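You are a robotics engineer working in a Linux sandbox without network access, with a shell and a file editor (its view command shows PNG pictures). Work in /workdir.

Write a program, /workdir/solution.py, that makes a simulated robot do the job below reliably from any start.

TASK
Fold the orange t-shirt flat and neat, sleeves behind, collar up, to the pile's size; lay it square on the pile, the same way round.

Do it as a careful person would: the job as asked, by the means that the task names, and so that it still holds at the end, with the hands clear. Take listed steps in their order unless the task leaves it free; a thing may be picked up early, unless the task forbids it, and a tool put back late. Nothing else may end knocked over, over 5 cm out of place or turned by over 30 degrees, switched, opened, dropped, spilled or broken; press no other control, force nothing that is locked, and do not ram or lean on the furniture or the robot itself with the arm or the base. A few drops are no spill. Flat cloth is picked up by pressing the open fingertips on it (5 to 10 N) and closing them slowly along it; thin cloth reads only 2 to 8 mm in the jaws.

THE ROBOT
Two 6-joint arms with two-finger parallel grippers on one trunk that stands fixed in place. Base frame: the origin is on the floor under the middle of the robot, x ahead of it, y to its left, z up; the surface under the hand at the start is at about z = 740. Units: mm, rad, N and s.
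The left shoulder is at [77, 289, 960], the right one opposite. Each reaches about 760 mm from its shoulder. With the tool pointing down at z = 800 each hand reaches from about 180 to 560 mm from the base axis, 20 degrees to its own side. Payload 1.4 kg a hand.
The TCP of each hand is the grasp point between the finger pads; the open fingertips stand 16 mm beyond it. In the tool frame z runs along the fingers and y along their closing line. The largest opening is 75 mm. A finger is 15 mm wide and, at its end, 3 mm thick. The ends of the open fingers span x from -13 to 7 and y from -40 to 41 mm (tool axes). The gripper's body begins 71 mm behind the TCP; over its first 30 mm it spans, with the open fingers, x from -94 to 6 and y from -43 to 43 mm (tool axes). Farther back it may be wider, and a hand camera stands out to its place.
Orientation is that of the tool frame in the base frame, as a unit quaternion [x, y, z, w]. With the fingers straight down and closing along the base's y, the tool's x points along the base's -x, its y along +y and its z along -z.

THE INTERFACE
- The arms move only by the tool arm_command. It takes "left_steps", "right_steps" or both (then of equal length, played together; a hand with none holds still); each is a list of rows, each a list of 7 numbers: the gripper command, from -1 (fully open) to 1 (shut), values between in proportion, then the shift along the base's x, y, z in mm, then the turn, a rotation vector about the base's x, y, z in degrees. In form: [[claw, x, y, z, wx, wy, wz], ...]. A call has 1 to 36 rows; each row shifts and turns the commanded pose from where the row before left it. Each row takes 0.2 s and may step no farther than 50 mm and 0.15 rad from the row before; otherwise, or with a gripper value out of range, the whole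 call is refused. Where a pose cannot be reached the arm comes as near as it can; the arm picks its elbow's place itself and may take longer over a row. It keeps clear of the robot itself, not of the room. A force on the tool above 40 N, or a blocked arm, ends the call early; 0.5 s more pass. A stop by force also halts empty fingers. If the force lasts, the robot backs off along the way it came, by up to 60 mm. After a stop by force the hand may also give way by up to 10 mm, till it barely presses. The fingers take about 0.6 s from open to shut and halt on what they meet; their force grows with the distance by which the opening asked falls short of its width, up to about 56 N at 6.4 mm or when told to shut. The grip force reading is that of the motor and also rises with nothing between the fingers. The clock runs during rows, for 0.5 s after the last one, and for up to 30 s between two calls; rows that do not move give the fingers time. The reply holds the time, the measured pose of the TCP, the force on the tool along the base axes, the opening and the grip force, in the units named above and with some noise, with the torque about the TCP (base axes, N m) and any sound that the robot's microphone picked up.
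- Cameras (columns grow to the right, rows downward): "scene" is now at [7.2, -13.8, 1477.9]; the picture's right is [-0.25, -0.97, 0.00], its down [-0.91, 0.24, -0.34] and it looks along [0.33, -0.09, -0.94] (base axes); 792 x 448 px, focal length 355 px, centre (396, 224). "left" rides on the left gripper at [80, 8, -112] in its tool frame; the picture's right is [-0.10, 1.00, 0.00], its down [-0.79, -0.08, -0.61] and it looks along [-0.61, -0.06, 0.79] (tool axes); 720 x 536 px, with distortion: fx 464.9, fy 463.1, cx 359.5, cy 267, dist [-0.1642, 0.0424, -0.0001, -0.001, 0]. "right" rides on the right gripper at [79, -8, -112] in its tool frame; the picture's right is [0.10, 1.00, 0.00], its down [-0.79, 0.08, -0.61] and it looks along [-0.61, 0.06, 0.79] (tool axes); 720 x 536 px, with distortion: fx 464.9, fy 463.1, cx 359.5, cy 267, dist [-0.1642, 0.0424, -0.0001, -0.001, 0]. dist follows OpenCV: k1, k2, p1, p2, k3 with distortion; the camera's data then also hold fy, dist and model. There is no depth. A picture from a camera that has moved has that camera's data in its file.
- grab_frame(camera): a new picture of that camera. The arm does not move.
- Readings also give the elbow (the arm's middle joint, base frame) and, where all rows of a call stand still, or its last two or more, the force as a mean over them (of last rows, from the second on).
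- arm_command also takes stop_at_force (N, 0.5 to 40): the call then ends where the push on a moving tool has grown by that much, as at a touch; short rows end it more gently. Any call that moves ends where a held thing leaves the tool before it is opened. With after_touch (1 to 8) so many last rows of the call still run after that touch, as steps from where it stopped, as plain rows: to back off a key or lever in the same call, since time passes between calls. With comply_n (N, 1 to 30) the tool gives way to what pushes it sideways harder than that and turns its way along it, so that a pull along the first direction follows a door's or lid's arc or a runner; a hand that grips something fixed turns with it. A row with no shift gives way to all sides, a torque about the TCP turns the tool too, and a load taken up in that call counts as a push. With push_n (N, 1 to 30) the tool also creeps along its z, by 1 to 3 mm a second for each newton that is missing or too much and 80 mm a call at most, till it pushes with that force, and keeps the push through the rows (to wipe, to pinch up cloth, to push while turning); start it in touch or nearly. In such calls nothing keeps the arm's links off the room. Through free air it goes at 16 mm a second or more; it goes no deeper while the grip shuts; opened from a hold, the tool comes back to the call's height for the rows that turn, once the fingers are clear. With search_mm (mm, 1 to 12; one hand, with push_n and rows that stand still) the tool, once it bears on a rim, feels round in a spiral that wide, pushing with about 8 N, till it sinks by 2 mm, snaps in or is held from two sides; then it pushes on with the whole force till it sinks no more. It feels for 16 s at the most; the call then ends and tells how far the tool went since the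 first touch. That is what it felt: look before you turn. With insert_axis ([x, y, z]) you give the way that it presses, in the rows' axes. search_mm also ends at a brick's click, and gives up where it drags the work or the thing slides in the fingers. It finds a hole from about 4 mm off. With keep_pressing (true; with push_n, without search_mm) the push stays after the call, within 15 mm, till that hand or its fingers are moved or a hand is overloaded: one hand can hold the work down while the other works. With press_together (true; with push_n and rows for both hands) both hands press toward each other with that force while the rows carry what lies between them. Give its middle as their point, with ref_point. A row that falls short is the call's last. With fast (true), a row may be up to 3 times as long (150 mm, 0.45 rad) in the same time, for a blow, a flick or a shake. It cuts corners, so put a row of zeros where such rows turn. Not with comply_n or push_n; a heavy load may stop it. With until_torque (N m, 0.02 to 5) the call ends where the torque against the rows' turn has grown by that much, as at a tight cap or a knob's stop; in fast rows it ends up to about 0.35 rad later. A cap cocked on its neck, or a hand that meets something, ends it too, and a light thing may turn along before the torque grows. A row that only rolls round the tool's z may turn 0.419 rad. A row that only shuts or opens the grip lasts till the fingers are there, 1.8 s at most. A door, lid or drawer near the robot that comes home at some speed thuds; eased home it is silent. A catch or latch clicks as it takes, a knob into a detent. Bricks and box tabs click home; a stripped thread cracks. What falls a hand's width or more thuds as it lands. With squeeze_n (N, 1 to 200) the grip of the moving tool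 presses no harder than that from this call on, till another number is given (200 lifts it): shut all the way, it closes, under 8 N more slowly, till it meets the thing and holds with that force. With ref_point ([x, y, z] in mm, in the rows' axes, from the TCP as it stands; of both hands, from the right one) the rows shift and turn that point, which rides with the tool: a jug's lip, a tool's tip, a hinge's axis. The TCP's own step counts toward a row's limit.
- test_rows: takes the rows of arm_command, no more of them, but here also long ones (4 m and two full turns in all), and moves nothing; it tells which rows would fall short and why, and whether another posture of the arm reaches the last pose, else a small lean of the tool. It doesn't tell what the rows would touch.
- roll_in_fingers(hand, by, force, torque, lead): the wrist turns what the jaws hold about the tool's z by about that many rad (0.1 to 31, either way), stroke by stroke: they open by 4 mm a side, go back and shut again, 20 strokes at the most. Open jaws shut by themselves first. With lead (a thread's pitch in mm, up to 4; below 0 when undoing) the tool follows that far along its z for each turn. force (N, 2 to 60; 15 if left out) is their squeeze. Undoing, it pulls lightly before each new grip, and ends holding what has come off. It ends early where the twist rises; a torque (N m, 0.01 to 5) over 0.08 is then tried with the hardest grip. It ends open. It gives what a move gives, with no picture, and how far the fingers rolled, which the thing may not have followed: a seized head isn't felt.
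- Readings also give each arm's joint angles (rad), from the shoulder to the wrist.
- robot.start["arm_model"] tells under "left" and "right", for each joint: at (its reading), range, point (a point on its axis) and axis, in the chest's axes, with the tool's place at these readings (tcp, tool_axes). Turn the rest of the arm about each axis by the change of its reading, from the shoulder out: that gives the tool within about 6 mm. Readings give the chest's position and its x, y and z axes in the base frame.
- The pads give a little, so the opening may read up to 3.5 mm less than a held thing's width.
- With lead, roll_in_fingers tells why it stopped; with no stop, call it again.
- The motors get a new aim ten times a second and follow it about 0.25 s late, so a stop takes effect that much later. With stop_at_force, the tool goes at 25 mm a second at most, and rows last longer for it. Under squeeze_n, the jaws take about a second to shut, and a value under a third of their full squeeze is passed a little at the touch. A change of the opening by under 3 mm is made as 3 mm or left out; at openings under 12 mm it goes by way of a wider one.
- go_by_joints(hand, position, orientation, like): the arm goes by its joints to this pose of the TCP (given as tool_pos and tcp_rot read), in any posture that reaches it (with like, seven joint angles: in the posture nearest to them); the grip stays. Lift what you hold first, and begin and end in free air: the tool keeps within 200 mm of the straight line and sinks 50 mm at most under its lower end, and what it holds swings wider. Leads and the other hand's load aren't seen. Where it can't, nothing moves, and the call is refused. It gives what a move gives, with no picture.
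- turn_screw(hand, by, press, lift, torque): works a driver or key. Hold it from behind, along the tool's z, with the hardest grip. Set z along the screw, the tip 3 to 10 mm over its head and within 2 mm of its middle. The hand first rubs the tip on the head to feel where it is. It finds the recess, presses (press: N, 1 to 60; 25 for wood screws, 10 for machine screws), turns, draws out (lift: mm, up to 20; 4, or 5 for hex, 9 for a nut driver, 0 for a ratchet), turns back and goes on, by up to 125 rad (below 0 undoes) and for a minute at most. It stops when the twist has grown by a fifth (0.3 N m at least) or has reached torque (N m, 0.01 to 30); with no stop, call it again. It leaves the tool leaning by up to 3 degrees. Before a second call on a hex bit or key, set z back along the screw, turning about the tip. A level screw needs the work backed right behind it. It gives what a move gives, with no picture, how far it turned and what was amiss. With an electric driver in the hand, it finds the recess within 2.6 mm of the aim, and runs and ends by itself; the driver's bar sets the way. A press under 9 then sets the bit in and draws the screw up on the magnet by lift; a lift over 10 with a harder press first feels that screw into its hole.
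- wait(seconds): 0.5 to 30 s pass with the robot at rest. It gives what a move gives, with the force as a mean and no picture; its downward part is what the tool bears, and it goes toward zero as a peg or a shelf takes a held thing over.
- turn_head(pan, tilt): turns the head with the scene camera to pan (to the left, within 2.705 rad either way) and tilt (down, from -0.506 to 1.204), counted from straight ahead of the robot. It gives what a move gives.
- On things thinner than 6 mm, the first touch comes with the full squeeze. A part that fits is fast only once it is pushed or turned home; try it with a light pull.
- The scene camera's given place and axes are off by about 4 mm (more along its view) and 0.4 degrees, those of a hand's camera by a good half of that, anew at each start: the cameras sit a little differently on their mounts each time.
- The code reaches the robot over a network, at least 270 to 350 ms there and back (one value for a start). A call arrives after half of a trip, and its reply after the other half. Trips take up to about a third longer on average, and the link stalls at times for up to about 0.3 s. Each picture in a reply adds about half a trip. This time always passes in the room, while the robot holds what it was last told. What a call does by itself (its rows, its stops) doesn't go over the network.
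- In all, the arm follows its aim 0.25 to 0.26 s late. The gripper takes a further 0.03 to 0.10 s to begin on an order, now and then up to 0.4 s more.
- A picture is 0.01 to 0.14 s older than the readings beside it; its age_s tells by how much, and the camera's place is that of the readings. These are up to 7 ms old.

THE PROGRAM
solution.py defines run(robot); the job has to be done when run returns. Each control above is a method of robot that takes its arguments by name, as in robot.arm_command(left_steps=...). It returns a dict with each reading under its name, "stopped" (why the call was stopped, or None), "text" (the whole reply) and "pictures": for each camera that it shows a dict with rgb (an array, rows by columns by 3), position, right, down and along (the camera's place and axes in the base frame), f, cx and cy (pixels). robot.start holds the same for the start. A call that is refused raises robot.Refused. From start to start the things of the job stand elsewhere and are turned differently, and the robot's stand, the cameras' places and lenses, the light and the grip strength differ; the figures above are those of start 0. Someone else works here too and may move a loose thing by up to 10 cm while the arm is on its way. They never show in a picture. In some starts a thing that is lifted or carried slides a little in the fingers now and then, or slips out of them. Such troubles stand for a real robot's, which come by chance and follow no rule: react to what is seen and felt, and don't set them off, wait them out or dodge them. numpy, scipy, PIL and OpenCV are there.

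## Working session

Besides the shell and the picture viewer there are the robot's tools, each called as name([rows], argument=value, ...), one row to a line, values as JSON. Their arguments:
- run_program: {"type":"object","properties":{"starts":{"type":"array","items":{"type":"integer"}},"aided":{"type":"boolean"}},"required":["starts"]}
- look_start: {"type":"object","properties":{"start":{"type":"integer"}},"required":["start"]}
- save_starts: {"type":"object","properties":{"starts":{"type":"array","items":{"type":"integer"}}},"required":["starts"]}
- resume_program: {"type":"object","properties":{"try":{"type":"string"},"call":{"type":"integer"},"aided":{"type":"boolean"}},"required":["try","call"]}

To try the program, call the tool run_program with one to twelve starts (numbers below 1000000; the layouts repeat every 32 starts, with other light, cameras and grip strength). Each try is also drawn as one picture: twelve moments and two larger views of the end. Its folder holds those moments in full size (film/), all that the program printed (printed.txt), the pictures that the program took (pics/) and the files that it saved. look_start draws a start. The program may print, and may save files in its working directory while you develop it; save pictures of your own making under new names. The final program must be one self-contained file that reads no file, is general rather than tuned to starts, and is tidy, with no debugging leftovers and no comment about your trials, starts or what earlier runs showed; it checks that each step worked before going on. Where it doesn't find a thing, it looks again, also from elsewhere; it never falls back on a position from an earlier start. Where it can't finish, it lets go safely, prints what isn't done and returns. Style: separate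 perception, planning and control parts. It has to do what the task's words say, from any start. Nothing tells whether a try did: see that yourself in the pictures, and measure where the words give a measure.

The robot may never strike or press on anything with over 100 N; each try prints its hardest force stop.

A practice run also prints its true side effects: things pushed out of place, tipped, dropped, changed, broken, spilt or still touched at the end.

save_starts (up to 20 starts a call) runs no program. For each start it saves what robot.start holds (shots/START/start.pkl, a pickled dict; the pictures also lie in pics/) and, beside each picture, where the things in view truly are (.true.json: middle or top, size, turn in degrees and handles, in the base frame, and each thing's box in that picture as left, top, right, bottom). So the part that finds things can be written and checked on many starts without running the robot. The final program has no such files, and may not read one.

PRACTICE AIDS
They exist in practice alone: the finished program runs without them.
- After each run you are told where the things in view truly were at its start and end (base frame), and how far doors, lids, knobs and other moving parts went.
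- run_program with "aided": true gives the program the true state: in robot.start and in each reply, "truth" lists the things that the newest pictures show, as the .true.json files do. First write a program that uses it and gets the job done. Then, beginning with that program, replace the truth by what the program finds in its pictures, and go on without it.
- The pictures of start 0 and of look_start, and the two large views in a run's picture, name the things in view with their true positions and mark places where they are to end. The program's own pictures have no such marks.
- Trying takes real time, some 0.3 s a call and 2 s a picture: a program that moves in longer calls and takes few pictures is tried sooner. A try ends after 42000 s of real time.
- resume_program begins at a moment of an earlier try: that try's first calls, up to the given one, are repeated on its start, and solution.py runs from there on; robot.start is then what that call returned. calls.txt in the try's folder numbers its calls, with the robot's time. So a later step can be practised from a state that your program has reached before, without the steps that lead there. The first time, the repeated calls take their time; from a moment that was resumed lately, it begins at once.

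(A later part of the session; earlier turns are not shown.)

View /tmp/m0.png

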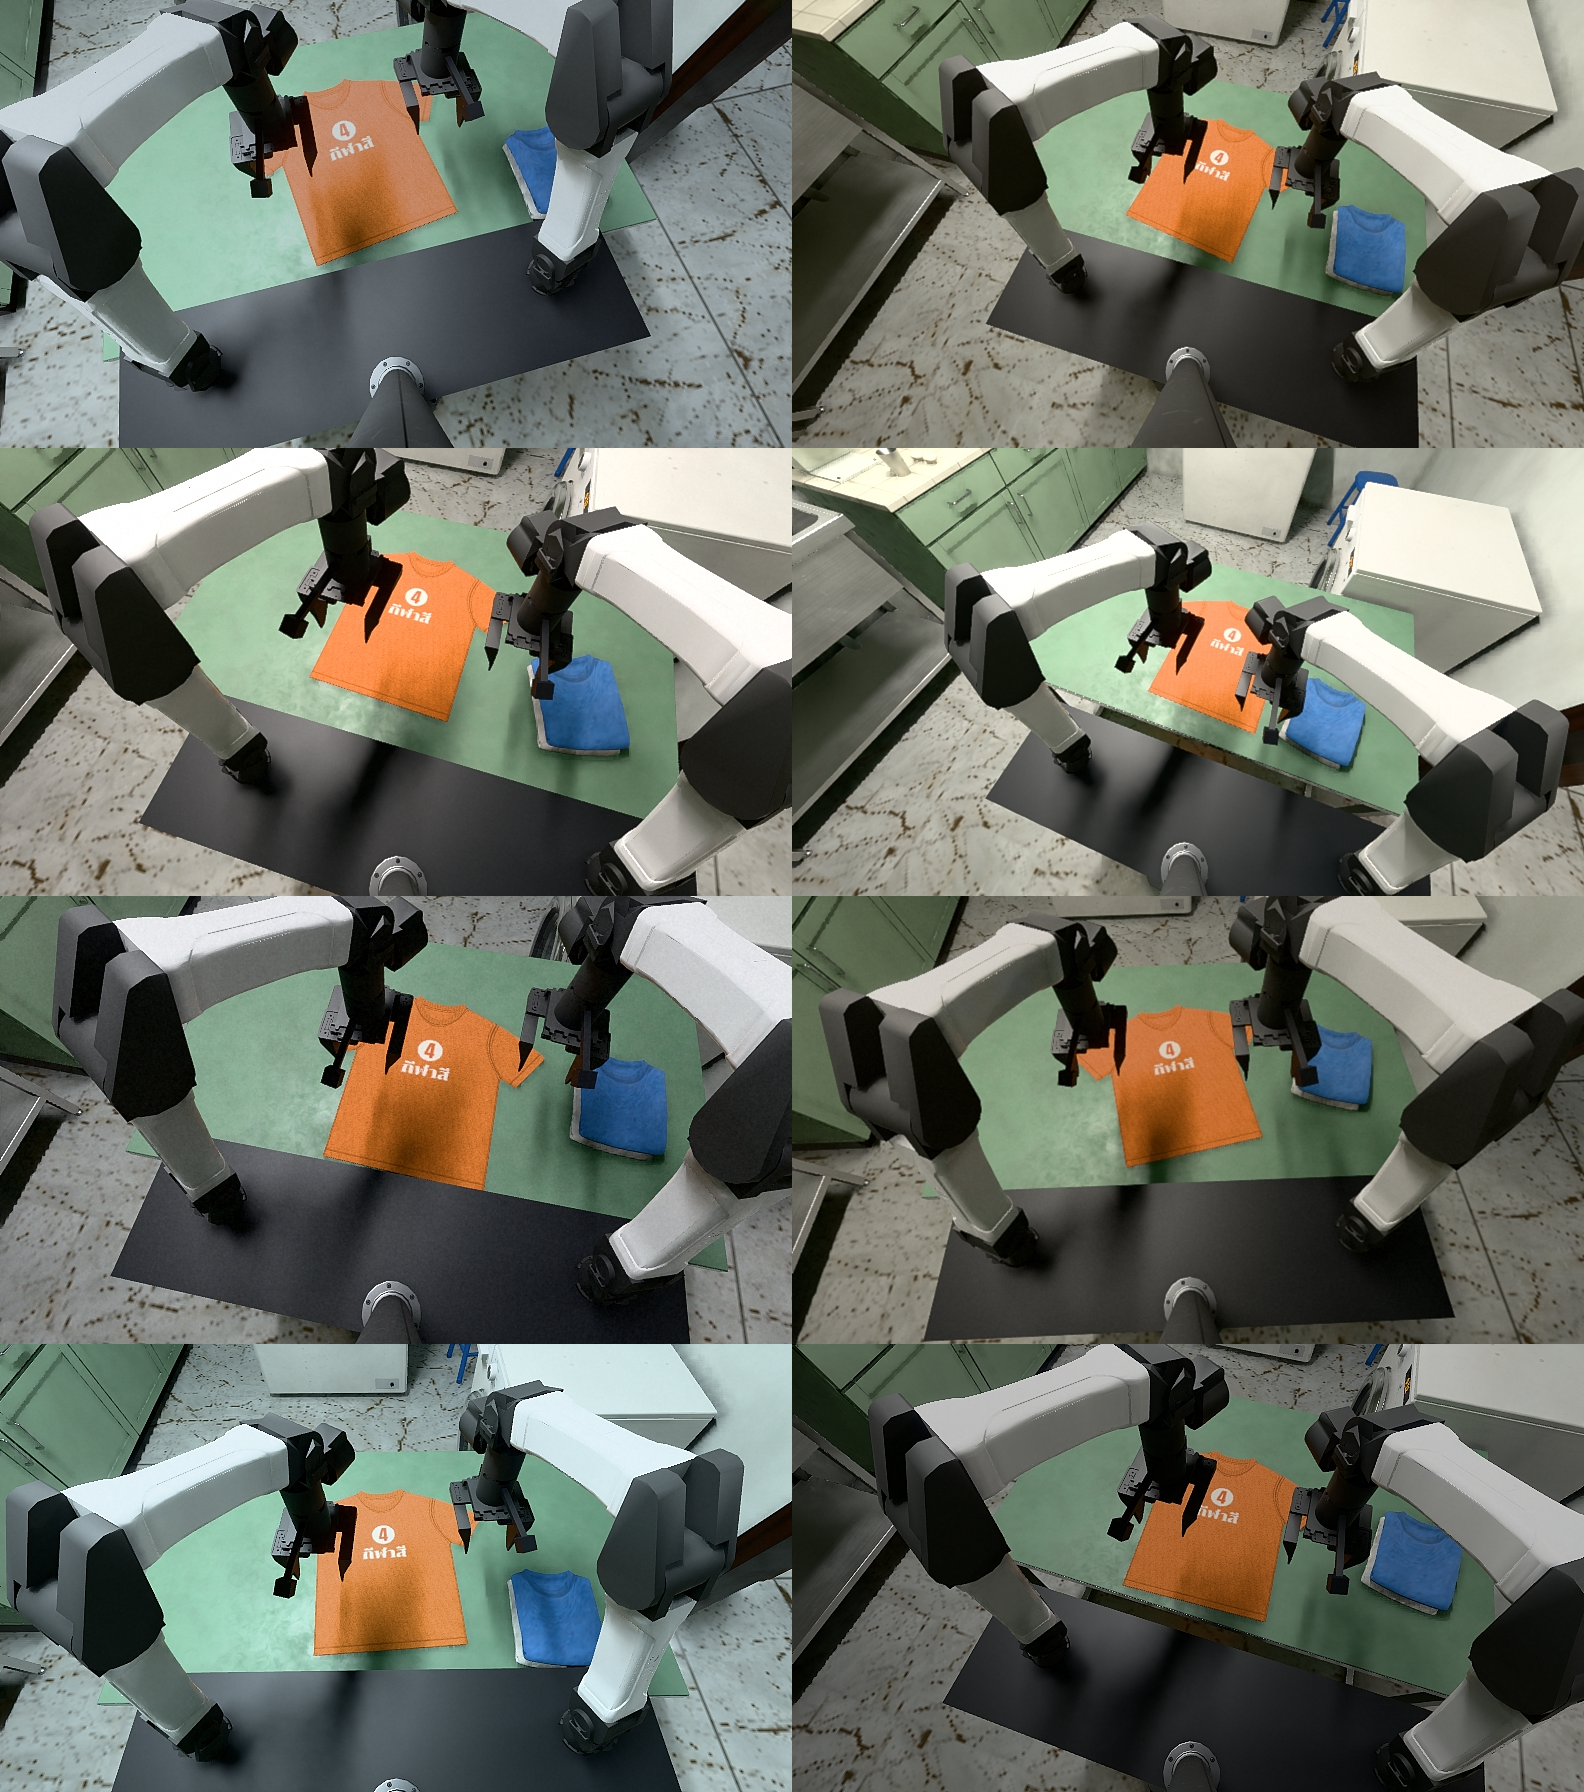

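View /tmp/m1.png

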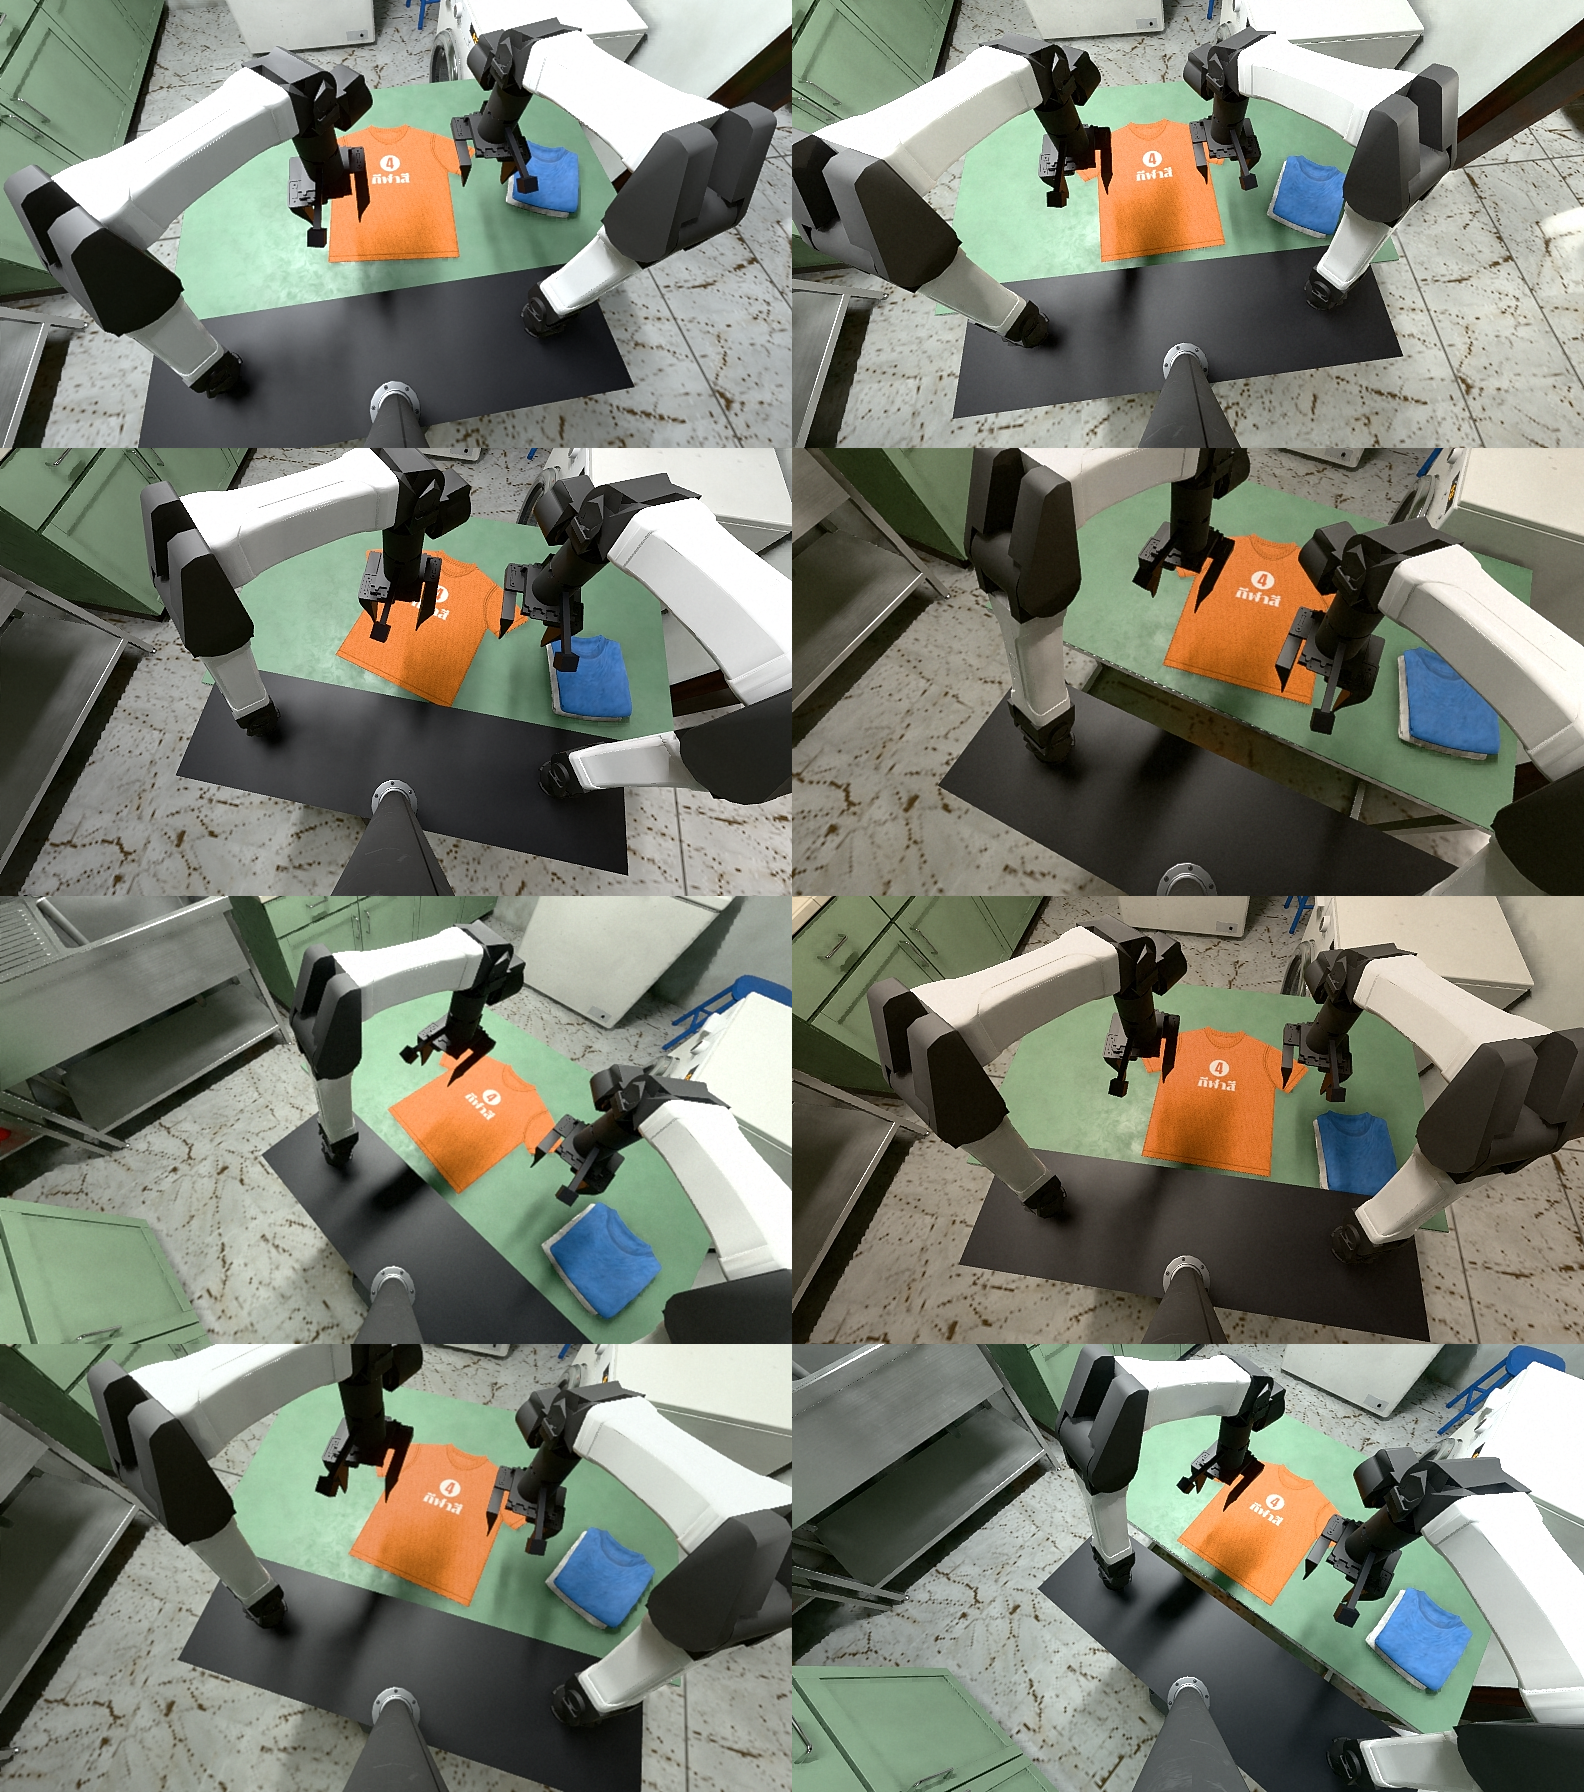

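```bash
cd /workdir; which gcc g++ cc clang rustc go; python3 -m pip list 2>/dev/null | head -60; python3 --version; ls runs runs/*; python3 -c "
import pickle
for s in range(16):
    d=pickle.load(open(f'shots/{s}/start.pkl','rb'))
    p=d['pictures']['scene']
    print(s,p['position'],p['f'],d['head pan, tilt'],d['chest position'], d['pictures']['left']['f'], d['left_tool_pos'], d['right_tool_pos'])
"
```

```text
Python 3.13.15
runs:
002_start1

runs/002_start1:
pics
0 [   7.2  -13.8 1477.9] 355.0 [-0.253, 1.218] [-0.0, -0.1, 960.1] 464.9 [319.9, 92.5, 953.5] [354.6, -175.3, 952.4]
1 [  10.2   16.5 1480.7] 281.6 [0.286, 1.171] [-0.0, -0.1, 959.9] 464.9 [301.7, 146.0, 986.8] [313.3, -117.8, 952.7]
2 [  13.    18.  1483.3] 348.5 [0.295, 1.127] [-0.1, 0.2, 960.0] 464.9 [281.3, 183.0, 1016.0] [321.1, -94.0, 952.5]
3 [  16.7   23.9 1488.3] 277.8 [0.363, 1.051] [0.1, 0.0, 959.9] 464.9 [282.2, 180.2, 994.1] [269.2, -48.3, 952.1]
4 [   9.9   11.2 1479.5] 370.1 [0.199, 1.192] [-0.1, 0.1, 960.1] 464.9 [309.8, 122.5, 951.8] [354.0, -174.0, 952.2]
5 [  14.    -2.8 1481.9] 329.1 [-0.045, 1.15] [0.0, -0.1, 960.0] 464.9 [362.4, 160.5, 953.1] [302.4, -140.8, 1018.5]
6 [ 1.9300e+01 -9.0000e-01  1.4866e+03] 351.4 [-0.012, 1.077] [0.0, -0.0, 960.0] 464.9 [307.5, 126.9, 952.5] [360.5, -163.1, 952.5]
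7 [  12.2   18.9 1482.9] 346.9 [0.314, 1.134] [-0.0, 0.0, 960.0] 464.9 [292.3, 162.8, 998.8] [320.1, -98.6, 952.7]
8 [  15.    -9.3 1483.3] 308.4 [-0.15, 1.127] [0.1, 0.0, 960.0] 464.9 [266.2, 55.9, 1007.2] [317.6, -232.3, 986.6]
9 [  10.1   -6.8 1479.2] 283.4 [-0.119, 1.197] [-0.1, 0.1, 960.0] 464.9 [299.8, 152.1, 973.4] [312.5, -122.3, 952.7]
10 [   6.4   10.1 1476.9] 294.0 [0.192, 1.239] [0.0, 0.2, 960.0] 464.9 [266.4, 57.7, 998.3] [283.1, -176.0, 994.0]
11 [  10.6   26.7 1484. ] 371.1 [0.442, 1.115] [0.2, -0.2, 959.9] 464.9 [343.4, 201.0, 979.6] [270.8, -42.4, 976.8]
12 [  -1.8   45.2 1484.6] 268.2 [0.796, 1.107] [-0.0, 0.0, 960.2] 464.9 [318.2, 235.6, 1013.7] [326.3, -73.7, 952.3]
13 [  12.4    8.2 1481.1] 295.0 [0.14, 1.166] [0.0, 0.1, 960.0] 464.9 [304.4, 138.5, 986.5] [347.4, -187.2, 951.9]
14 [   6.6   16.1 1478. ] 305.8 [0.297, 1.218] [0.0, 0.0, 960.0] 464.9 [293.5, 158.7, 1017.6] [314.1, -110.0, 952.7]
15 [  -1.7   34.9 1479. ] 270.5 [0.668, 1.201] [-0.1, 0.1, 959.8] 464.9 [328.9, 220.7, 951.6] [266.7, -73.2, 1004.0]which: no gcc in (/usr/local/sbin:/usr/local/bin:/usr/sbin:/usr/bin:/sbin:/bin)
which: no g++ in (/usr/local/sbin:/usr/local/bin:/usr/sbin:/usr/bin:/sbin:/bin)
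which: no cc in (/usr/local/sbin:/usr/local/bin:/usr/sbin:/usr/bin:/sbin:/bin)
which: no clang in (/usr/local/sbin:/usr/local/bin:/usr/sbin:/usr/bin:/sbin:/bin)
which: no rustc in (/usr/local/sbin:/usr/local/bin:/usr/sbin:/usr/bin:/sbin:/bin)
which: no go in (/usr/local/sbin:/usr/local/bin:/usr/sbin:/usr/bin:/sbin:/bin)
```

save_starts(starts=[16,17,18,19,20,21,22,23,24,25,26,27,28,29,30,31])

```text
shots/16: start.pkl, pics/000_scene.true.json, pics/000_right.true.json, pics/000_left.true.json
shots/17: start.pkl, pics/000_scene.true.json, pics/000_right.true.json, pics/000_left.true.json
shots/18: start.pkl, pics/000_scene.true.json, pics/000_right.true.json, pics/000_left.true.json
shots/19: start.pkl, pics/000_scene.true.json, pics/000_right.true.json, pics/000_left.true.json
shots/20: start.pkl, pics/000_scene.true.json, pics/000_right.true.json, pics/000_left.true.json
shots/21: start.pkl, pics/000_scene.true.json, pics/000_right.true.json, pics/000_left.true.json
shots/22: start.pkl, pics/000_scene.true.json, pics/000_right.true.json, pics/000_left.true.json
shots/23: start.pkl, pics/000_scene.true.json, pics/000_right.true.json, pics/000_left.true.json
shots/24: start.pkl, pics/000_scene.true.json, pics/000_right.true.json, pics/000_left.true.json
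shots/25: start.pkl, pics/000_scene.true.json, pics/000_right.true.json, pics/000_left.true.json
shots/26: start.pkl, pics/000_scene.true.json, pics/000_right.true.json, pics/000_left.true.json
shots/27: start.pkl, pics/000_scene.true.json, pics/000_right.true.json, pics/000_left.true.json
shots/28: start.pkl, pics/000_scene.true.json, pics/000_right.true.json, pics/000_left.true.json
shots/29: start.pkl, pics/000_scene.true.json, pics/000_right.true.json, pics/000_left.true.json
shots/30: start.pkl, pics/000_scene.true.json, pics/000_right.true.json, pics/000_left.true.json
shots/31: start.pkl, pics/000_scene.true.json, pics/000_right.true.json, pics/000_left.true.json
```

```bash
cd /workdir; python3 - <<'E'
import json, numpy as np
for s in range(32):
    t={x['name']:x for x in json.load(open(f'shots/{s}/pics/000_scene.true.json'))['things']}
    o=t['orange t-shirt']; c=np.array(o['own_corners']); hem=(c[0]+c[1])/2; n=np.array(o['neck'])
    d=n-hem
    b=t.get('folded blue t-shirt'); w=t.get('folded white t-shirt')
    print(s,'hem',hem[:2],'ang %.0f'%np.degrees(np.arctan2(d[1],d[0])),'len %.0f'%np.linalg.norm(d),'w %.0f'%np.linalg.norm(c[0]-c[1]),'span %.0f'%np.linalg.norm(c[2]-c[3]),'z',o['centre'][2],'| pile',b and (b['centre'],b['yaw']+90,b['size']), w and (w['centre'][:2], w['yaw']+90), list(t) if len(t)!=3 else '')
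E
python3 -c "
import sys,pkgutil
print([m.name for m in pkgutil.iter_modules() if 'site-packages' in str(getattr(m.module_finder,'path',''))])"
```

```text
0 hem [234.5 -55. ] ang 8 len 434 w 333 span 505 z 742.0 | pile ([303.0, -463.0, 771.0], 0.0, [189.0, 229.0, 21.0]) ([302.0, -461.0], -2.0) 
1 hem [254.  119.5] ang -10 len 434 w 334 span 504 z 742.0 | pile ([368.0, -380.0, 771.0], -1.0, [189.0, 229.0, 21.0]) ([366.0, -378.0], -4.0) 
2 hem [279.  147.5] ang -2 len 434 w 333 span 505 z 742.0 | pile ([395.0, -276.0, 771.0], 15.0, [189.0, 229.0, 21.0]) ([394.0, -267.0], 12.0) 
3 hem [306.  91.] ang -2 len 434 w 332 span 504 z 742.0 | pile ([407.0, -243.0, 771.0], -9.0, [189.0, 229.0, 21.0]) ([405.0, -245.0], -11.0) 
4 hem [193.   27.5] ang -2 len 434 w 333 span 505 z 742.0 | pile ([435.0, -399.0, 771.0], -3.0, [189.0, 229.0, 21.0]) ([433.0, -399.0], -5.0) 
5 hem [261.5 -25.5] ang 11 len 434 w 333 span 504 z 742.0 | pile ([482.0, -393.0, 771.0], -17.0, [189.0, 229.0, 21.0]) ([480.0, -389.0], -20.0) 
6 hem [231.   7.] ang 3 len 435 w 333 span 505 z 742.0 | pile ([299.0, -353.0, 771.0], -4.0, [189.0, 229.0, 21.0]) ([297.0, -354.0], -6.0) 
7 hem [257.5  95.5] ang 3 len 435 w 333 span 504 z 742.0 | pile ([515.0, -362.0, 771.0], -8.0, [189.0, 229.0, 21.0]) ([513.0, -364.0], -11.0) 
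8 hem [266.  -46.5] ang -6 len 435 w 333 span 504 z 742.0 | pile ([443.0, -500.0, 771.0], -23.0, [189.0, 229.0, 21.0]) ([441.0, -492.0], -26.0) 
9 hem [221.   25.5] ang 2 len 434 w 333 span 505 z 742.0 | pile ([343.0, -400.0, 771.0], -30.0, [189.0, 229.0, 21.0]) ([342.0, -392.0], -32.0) 
10 hem [228.  66.] ang -16 len 435 w 333 span 505 z 742.0 | pile ([342.0, -426.0, 771.0], 8.0, [189.0, 229.0, 21.0]) ([342.0, -418.0], 5.0) 
11 hem [349.   71.5] ang 9 len 435 w 333 span 504 z 742.0 | pile ([503.0, -341.0, 771.0], 13.0, [189.0, 229.0, 21.0]) ([502.0, -332.0], 10.0) 
12 hem [253. 193.] ang -8 len 434 w 333 span 505 z 742.0 | pile ([363.0, -308.0, 771.0], -12.0, [189.0, 229.0, 21.0]) ([361.0, -308.0], -15.0) 
13 hem [207.  -10.5] ang -1 len 434 w 333 span 504 z 742.0 | pile ([293.0, -383.0, 771.0], 5.0, [189.0, 229.0, 21.0]) ([294.0, -377.0], 2.0) 
14 hem [243.5  60. ] ang -8 len 435 w 333 span 505 z 742.0 | pile ([390.0, -400.0, 771.0], -25.0, [189.0, 229.0, 21.0]) ([389.0, -391.0], -28.0) 
15 hem [270.  123.5] ang 0 len 434 w 333 span 505 z 742.0 | pile ([437.0, -388.0, 771.0], -6.0, [189.0, 229.0, 21.0]) ([436.0, -390.0], -8.0) 
16 hem [236.   77.5] ang 12 len 434 w 332 span 504 z 742.0 | pile ([321.0, -301.0, 771.0], 12.0, [189.0, 229.0, 21.0]) ([320.0, -292.0], 10.0) 
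17 hem [232.5 103.5] ang -9 len 435 w 333 span 505 z 742.0 | pile ([331.0, -351.0, 771.0], -26.0, [189.0, 229.0, 21.0]) ([330.0, -342.0], -29.0) 
18 hem [203.  -52.5] ang -1 len 434 w 333 span 505 z 742.0 | pile ([405.0, -476.0, 771.0], -23.0, [189.0, 229.0, 21.0]) ([403.0, -467.0], -25.0) 
19 hem [172.5   1.5] ang 0 len 435 w 333 span 505 z 742.0 | pile ([302.0, -484.0, 771.0], 9.0, [189.0, 229.0, 21.0]) ([302.0, -475.0], 6.0) 
20 hem [210.  86.] ang -4 len 435 w 333 span 505 z 742.0 | pile ([411.0, -372.0, 771.0], 24.0, [189.0, 229.0, 21.0]) ([408.0, -371.0], 21.0) 
21 hem [247. 169.] ang -21 len 434 w 332 span 505 z 742.0 | pile ([414.0, -378.0, 771.0], -13.0, [189.0, 229.0, 21.0]) ([412.0, -376.0], -16.0) 
22 hem [220.5 104.5] ang -9 len 435 w 333 span 505 z 742.0 | pile ([321.0, -323.0, 771.0], 6.0, [189.0, 229.0, 21.0]) ([321.0, -316.0], 3.0) 
23 hem [333.5 103.5] ang -1 len 435 w 333 span 505 z 742.0 | pile ([519.0, -370.0, 771.0], -13.0, [189.0, 229.0, 21.0]) ([517.0, -369.0], -15.0) 
24 hem [240.   82.5] ang 3 len 435 w 333 span 505 z 742.0 | pile ([413.0, -346.0, 771.0], -4.0, [189.0, 229.0, 21.0]) ([411.0, -346.0], -7.0) 
25 hem [205.   58.5] ang -9 len 435 w 333 span 505 z 742.0 | pile ([324.0, -404.0, 771.0], -17.0, [189.0, 229.0, 21.0]) ([322.0, -400.0], -19.0) 
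26 hem [233.   75.5] ang 5 len 434 w 333 span 505 z 742.0 | pile ([390.0, -316.0, 771.0], 14.0, [189.0, 229.0, 21.0]) ([389.0, -307.0], 12.0) 
27 hem [286.5  28.5] ang 12 len 434 w 332 span 505 z 742.0 | pile ([394.0, -336.0, 771.0], -4.0, [189.0, 229.0, 21.0]) ([392.0, -336.0], -6.0) 
28 hem [264.  110.5] ang 3 len 435 w 334 span 505 z 742.0 | pile ([447.0, -328.0, 771.0], 9.0, [189.0, 229.0, 21.0]) ([447.0, -319.0], 6.0) 
29 hem [205.   40.5] ang 2 len 434 w 333 span 505 z 742.0 | pile ([373.0, -344.0, 771.0], -8.0, [189.0, 229.0, 21.0]) ([371.0, -346.0], -11.0) 
30 hem [262.5  48. ] ang -4 len 434 w 333 span 505 z 742.0 | pile ([341.0, -361.0, 771.0], -4.0, [189.0, 229.0, 21.0]) ([339.0, -362.0], -7.0) 
31 hem [249.  23.] ang -4 len 434 w 333 span 505 z 742.0 | pile ([403.0, -401.0, 771.0], 15.0, [189.0, 229.0, 21.0]) ([401.0, -392.0], 12.0) 
['OpenGL', 'PIL', 'absl', 'etils', 'fsspec', 'glfw', 'importlib_resources', 'mujoco', 'numpy', 'scipy', 'typing_extensions', 'zipp']
```

```bash
mkdir -p /workdir/dev; cd /workdir/dev; python3 -c "import mujoco; print(mujoco.__version__)"; cat > kin.py <<'E'
import numpy as np, pickle
from scipy.spatial.transform import Rotation as Rot
class Arm:
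    def __init__(s, m, chest):
        k=[0,1,3,4,5,6]
        s.q0=np.array(m['at'])[k]; r=np.array(m['range'])[k]; s.lo,s.hi=r[:,0],r[:,1]
        s.p=np.array(m['point'])[k]+chest; a=np.array(m['axis'])[k]; s.a=a/np.linalg.norm(a,axis=1)[:,None]
        s.tcp=np.array(m['tcp'])+chest; s.R=Rot.from_matrix(np.array(m['tool_axes']).T).as_matrix()
    def fk(s,q):
        R=np.eye(3); t=np.zeros(3); P=[];A=[]
        for i in range(6):
            p=R@s.p[i]+t; a=R@s.a[i]; P.append(p);A.append(a)
            x,y,z=a; K=np.array([[0,-z,y],[z,0,-x],[-y,x,0]]); d=q[i]-s.q0[i]
            D=np.eye(3)+np.sin(d)*K+(1-np.cos(d))*K@K
            R=D@R; t=D@(t-p)+p
        return R@s.tcp+t, R@s.R, np.array(P), np.array(A)
    def ik(s,pos,Rm,q=None,it=60):
        q=s.q0.copy() if q is None else q.copy()
        for _ in range(it):
            p,R,P,A=s.fk(q)
            e=np.r_[pos-p,200*Rot.from_matrix(Rm@R.T).as_rotvec()]
            if np.linalg.norm(e)<0.3: break
            J=np.vstack([np.cross(A,p-P).T,200*A.T])
            dq=np.linalg.solve(J.T@J+100*np.eye(6),J.T@e)
            dq*=min(1,0.4/np.abs(dq).max())
            q=np.clip(q+dq,s.lo,s.hi)
        return q,np.linalg.norm(e)
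def load(s=0):
    d=pickle.load(open(f'/workdir/shots/{s}/start.pkl','rb'))
    return {h:Arm(d['arm_model'][h],np.array(d['chest position'])) for h in('left','right')}
DOWN=np.diag([-1.,1,-1])
if __name__=='__main__':
    A=load()['right']
    print(A.fk(np.array([0,0.3,1.5,1.3,np.pi/2,0]))[2])
    for z in (755,800,900,1000):
      for tilt in (-20,0,15,30,45,60,75,90):
        R=Rot.from_euler('y',-tilt,degrees=True).as_matrix()@DOWN
        ok=[r for r in range(50,850,10) if A.ik(np.array([60.+r,-300,z]),R)[1]<1]
        print(z,tilt,ok and (min(ok),max(ok)))
E
python3 kin.py
python3 - <<'E'
import pickle, numpy as np
d=pickle.load(open('/workdir/shots/0/start.pkl','rb')); p=d['pictures']['scene']
def bp(u,v,z):
    r=p['along']+p['right']*(u-p['cx'])/p['f']+p['down']*(v-p['cy'])/p['f']
    return p['position']+r*(z-p['position'][2])/r[2]
for z in (740,800,880,890): print(z,bp(600,232,z),bp(650,335,z),bp(120,325,z), bp(200,365,z), bp(548,275,z),bp(396,378,z))
E
```

```text
3.10.0
[[  60.         -300.1         919.2       ]
 [  80.02619285 -300.06000077  960.1       ]
 [ 158.04374329 -300.05210383 1212.33336766]
 [ 410.18794739 -300.0788043  1215.1009714 ]
 [ 452.80571754 -300.1015052  1142.79927604]
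 [ 414.78730681 -300.05935423 1105.8898102 ]]
755 -20 (50, 400)
755 0 (60, 490)
755 15 (120, 550)
755 30 (190, 610)
755 45 (250, 670)
755 60 (320, 720)
755 75 (460, 740)
755 90 (580, 750)
800 -20 (50, 390)
800 0 (50, 480)
800 15 (60, 550)
800 30 (150, 610)
800 45 (240, 670)
800 60 (300, 720)
800 75 (420, 750)
800 90 (560, 760)
900 -20 (50, 330)
900 0 (50, 450)
900 15 (50, 520)
900 30 (50, 590)
900 45 (110, 650)
900 60 (180, 710)
900 75 (320, 750)
900 90 (470, 770)
1000 -20 []
1000 0 (90, 350)
1000 15 (70, 460)
1000 30 (50, 540)
1000 45 (50, 610)
1000 60 (110, 680)
1000 75 (190, 730)
1000 90 (240, 770)
740 [ 139.07787322 -510.62491304  740.        ] [ -84.31300565 -511.20462037  740.        ] [199.20789147 508.04090349 740.        ] [ 83.30679621 357.71792708 740.        ] [  78.71506741 -362.50325559  740.        ] [-33.9161728   -3.16360257 740.        ]
800 [ 128.3546419  -470.22716974  800.        ] [ -76.87191561 -470.75974     800.        ] [183.59537827 465.60906421 800.        ] [ 77.11841327 327.50912422 800.        ] [  72.90004634 -334.14955545  800.        ] [-30.57294152  -4.02846752 800.        ]
880 [ 114.05700013 -416.36351201  880.        ] [ -66.95046223 -416.83323285  880.        ] [162.77869401 409.03327849 880.        ] [ 68.86723602 287.23072042 880.        ] [  65.14668492 -296.34462193  880.        ] [-26.1152998   -5.18162079 880.        ]
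890 [ 112.26979491 -409.63055479  890.        ] [ -65.71028056 -410.09241945  890.        ] [160.17660847 401.96130528 890.        ] [ 67.83583886 282.19591995 890.        ] [  64.17751475 -291.61900523  890.        ] [-25.55809458  -5.32576494 890.        ]
```

```bash
cd /workdir/dev; cat > lib0.py <<'E'
import time, pickle
import numpy as np, cv2
from scipy.spatial.transform import Rotation as Rot, Slerp
np.set_printoptions(precision=1, suppress=True, linewidth=200)
DOWN=np.diag([-1.,1,-1])
HANDS=('left','right')
def Rz(a): return Rot.from_euler('z',a,degrees=True).as_matrix()
def Ry(a): return Rot.from_euler('y',a,degrees=True).as_matrix()
def Rx(a): return Rot.from_euler('x',a,degrees=True).as_matrix()
class Bot:
    def __init__(s,robot):
        s.r=robot; s.last=robot.start; s.t0=time.time(); s.n=0
        s.claw={h:(-1. if s.last[h+'_width']>20 else 1.) for h in HANDS}
        s.cmd={h:s.pose(h) for h in HANDS}
    def pose(s,h): return np.array(s.last[h+'_tool_pos'],float), Rot.from_quat(s.last[h+'_tcp_rot']).as_matrix()
    def log(s,tag):
        L=s.last
        print(f"[{time.time()-s.t0:.0f}s t={L['time']:.1f}] {tag} stop={L['stopped']} pics={list(L.get('pictures',{}))}")
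        for h in HANDS:
            p,R=s.pose(h)
            print('    ',h[0],p,'err',p-s.cmd[h][0],np.degrees(Rot.from_matrix(R@s.cmd[h][1].T).as_rotvec()),'F',L[h+'_ft_force'],'w',L[h+'_width'],L[h+'_finger_force'])
    def rows(s,rows,tag='',**kw):
        for h,rr in rows.items():
            p,R=s.cmd[h]
            for r in rr:
                p=p+np.array(r[1:4]); R=Rot.from_rotvec(np.radians(r[4:7])).as_matrix()@R
            s.cmd[h]=(p,R); s.claw[h]=rr[-1][0]
        s.last=s.r.arm_command(**{h+'_steps':[[float(x) for x in r] for r in rr] for h,rr in rows.items()},**kw)
        s.log(tag); return s.last
    def path(s,way,step=40,tag='',claw=None,hold=0,**kw):
        """way: {hand:[(p,R),...]} same count"""
        rows={h:[] for h in way}; cur={h:s.cmd[h] for h in way}
        for i in range(len(next(iter(way.values())))):
            n=1; d={}
            for h in way:
                p,R=way[h][i]; R=cur[h][1] if R is None else R
                dp=np.array(p,float)-cur[h][0]; w=Rot.from_matrix(R@cur[h][1].T).as_rotvec()
                d[h]=(dp,w); n=max(n,int(np.ceil(np.linalg.norm(dp)/step)),int(np.ceil(np.linalg.norm(w)/0.14))); cur[h]=(np.array(p,float),R)
            for h in way:
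                c=s.claw[h] if claw is None else claw
                rows[h]+=[[c,*(d[h][0]/n),*np.degrees(d[h][1]/n)]]*n
        for h in way: rows[h]+=[[rows[h][-1][0],0,0,0,0,0,0]]*hold
        N=len(next(iter(rows.values())))
        for i in range(0,N,36):
            s.rows({h:r[i:i+36] for h,r in rows.items()},tag,**kw)
            if s.last['stopped']: break
        return s.last
    def go(s,tag='',step=40,claw=None,hold=0,kw={},**t): return s.path({h:[v] for h,v in t.items()},step,tag,claw,hold,**kw)
    def snap(s,cam='scene'):
        r=s.r.grab_frame(camera=cam); print(f'[{time.time()-s.t0:.0f}s] snap',cam,[ {k:v for k,v in t.items() if k!='box'} for t in r.get('truth',[]) if 'orange' in t['name']] if isinstance(r.get('truth'),list) else r.get('truth')); return r['pictures'][cam]
E
cat > e1.py <<'E'
def run(robot):
    b=Bot(robot)
    print(robot.start.get('truth'))
    b.go('park',left=((250,480,1000),Rz(30)@DOWN),right=((200,-620,1000),Rz(-60)@DOWN))
    print(b.last['text'])
    r=robot.turn_head(pan=-0.15,tilt=1.1); print(r['text'])
    b.snap()
    b.rows({h:[[-1,0,0,0,0,0,0]]*2 for h in HANDS},'zero')
    b.rows({h:[[-1,0,0,0,0,0,0]]*2 for h in HANDS},'zero')
    b.go('above',left=((300,60,900),DOWN),right=((325,-150,900),DOWN))
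    b.go('above',left=((300,60,790),DOWN),right=((325,-150,790),DOWN))
    b.snap('left');b.snap('right')
    b.rows({h:[[-1,0,0,-4,0,0,0]]*5 for h in HANDS},'down')
    b.rows({h:[[-1,0,0,0,0,0,0]]*10 for h in HANDS},'push',push_n=7)
    print(b.last['text'])
    b.rows({h:[[c,0,0,0,0,0,0] for c in np.linspace(-0.9,1,12)] for h in HANDS},'close',push_n=7)
    print(b.last['text'])
    b.snap('left');b.snap('right')
    b.rows({h:[[1,0,0,20,0,0,0]]*7 for h in HANDS},'lift')
    b.snap();b.snap('left');b.snap('right')
E
cat lib0.py e1.py > ../solution.py
```

```text
(no output)
```

run_program(starts=[0], aided=true)

```text
start 0: the program ran to its end; ended at 31 s after 18 calls; force stops 0; side effects: sport tee is still touched; picture: runs/004_start0/film.png
truly, at the start (base frame, mm): orange t-shirt middle [464.0, -24.0, 742.0], its own corners (two of the hem, then the upper outer ends) [[212.0, 110.0, 742.0], [257.0, -220.0, 742.0], [612.0, -259.0, 743.0], [544.0, 241.0, 743.0]], the middle of its top edge [665.0, 3.0, 742.0], 100% lying open; folded blue t-shirt middle [303.0, -463.0, 771.0], turned -90.0 degrees; folded white t-shirt middle [302.0, -461.0, 750.0], turned -92.0 degrees
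truly, at the end (base frame, mm): orange t-shirt middle [421.0, -29.0, 781.0], its own corners (two of the hem, then the upper outer ends) [[241.0, 95.0, 820.0], [263.0, -164.0, 826.0], [545.0, -266.0, 742.0], [473.0, 228.0, 742.0]], the middle of its top edge [600.0, -5.0, 742.0], 82% lying open; folded blue t-shirt middle [303.0, -463.0, 771.0], turned -90.0 degrees; folded white t-shirt middle [302.0, -461.0, 750.0], turned -92.0 degrees
23, 10.54]
right_moment: [-0.04, 0.11, 0.0]
right_width: 5.3
right_finger_force: 9.0
right_joint angles: [0.454, 0.602, 0.0, 2.009, 0.517, 1.545, 0.457]
right_elbow: [212.0, -225.1, 1177.0]
left joints allow a turn about the tool's z of: [2.793, -1.222]
right joints allow a turn about the tool's z of: [1.571, -2.618]
chest position: [-0.2, -0.1, 960.1]
chest axes: [[1.0, 0.0, 0.0002], [0.0, 1.0, 0.0], [-0.0002, 0.0, 1.0]]
head pan, tilt: [-0.148, 1.101]
[478s] snap left [{'name': 'orange t-shirt', 'centre': [458.0, -25.0, 743.0], 'corners': [[271.0, -196.0, 742.0], [600.0, -259.0, 742.0], [525.0, 235.0, 742.0], [229.0, 100.0, 742.0]], 'top_z': 762.0, 'own_corners': [[229.0, 100.0, 742.0], [271.0, -196.0, 742.0], [600.0, -259.0, 742.0], [525.0, 235.0, 742.0]], 'lies_open': 0.94, 'neck': [657.0, 3.0, 742.0]}]
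[509s] snap right [{'name': 'orange t-shirt', 'centre': [458.0, -25.0, 743.0], 'corners': [[271.0, -196.0, 742.0], [600.0, -259.0, 742.0], [525.0, 235.0, 742.0], [229.0, 100.0, 742.0]], 'top_z': 762.0, 'own_corners': [[229.0, 100.0, 742.0], [271.0, -196.0, 742.0], [600.0, -259.0, 742.0], [525.0, 235.0, 742.0]], 'lies_open': 0.94, 'neck': [657.0, 3.0, 742.0]}]
[664s t=29.4] lift stop=None pics=[]
     l [301.   51.  872.3] err [  1.   -9.  -37.7] [-2.4  0.3  0.1] F [-1.5, -0.3, -3.9] w 6.3 5.5
     r [ 322.8 -143.1  873.9] err [ -2.2   6.9 -36.1] [ 1.5  0.3 -0.1] F [-0.6, 1.6, -3.8] w 4.9 6.7
[683s] snap scene [{'name': 'orange t-shirt', 'centre': [421.0, -29.0, 781.0], 'corners': [[536.0, -275.0, 743.0], [609.0, 51.0, 742.0], [461.0, 233.0, 742.0], [254.0, -164.0, 858.0]], 'top_z': 876.0, 'own_corners': [[241.0, 96.0, 820.0], [262.0, -163.0, 826.0], [545.0, -266.0, 742.0], [473.0, 228.0, 742.0]], 'lies_open': 0.82, 'neck': [600.0, -5.0, 742.0]}]
[715s] snap left [{'name': 'orange t-shirt', 'centre': [421.0, -29.0, 781.0], 'corners': [[536.0, -275.0, 743.0], [609.0, 51.0, 742.0], [461.0, 233.0, 742.0], [254.0, -165.0, 858.0]], 'top_z': 876.0, 'own_corners': [[241.0, 96.0, 820.0], [263.0, -164.0, 826.0], [545.0, -266.0, 742.0], [473.0, 228.0, 742.0]], 'lies_open': 0.82, 'neck': [600.0, -5.0, 742.0]}]
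[745s] snap right [{'name': 'orange t-shirt', 'centre': [421.0, -29.0, 781.0], 'corners': [[536.0, -275.0, 743.0], [609.0, 51.0, 742.0], [461.0, 233.0, 742.0], [254.0, -165.0, 858.0]], 'top_z': 876.0, 'own_corners': [[241.0, 96.0, 820.0], [263.0, -164.0, 826.0], [545.0, -266.0, 742.0], [473.0, 228.0, 742.0]], 'lies_open': 0.82, 'neck': [600.0, -5.0, 742.0]}]
```

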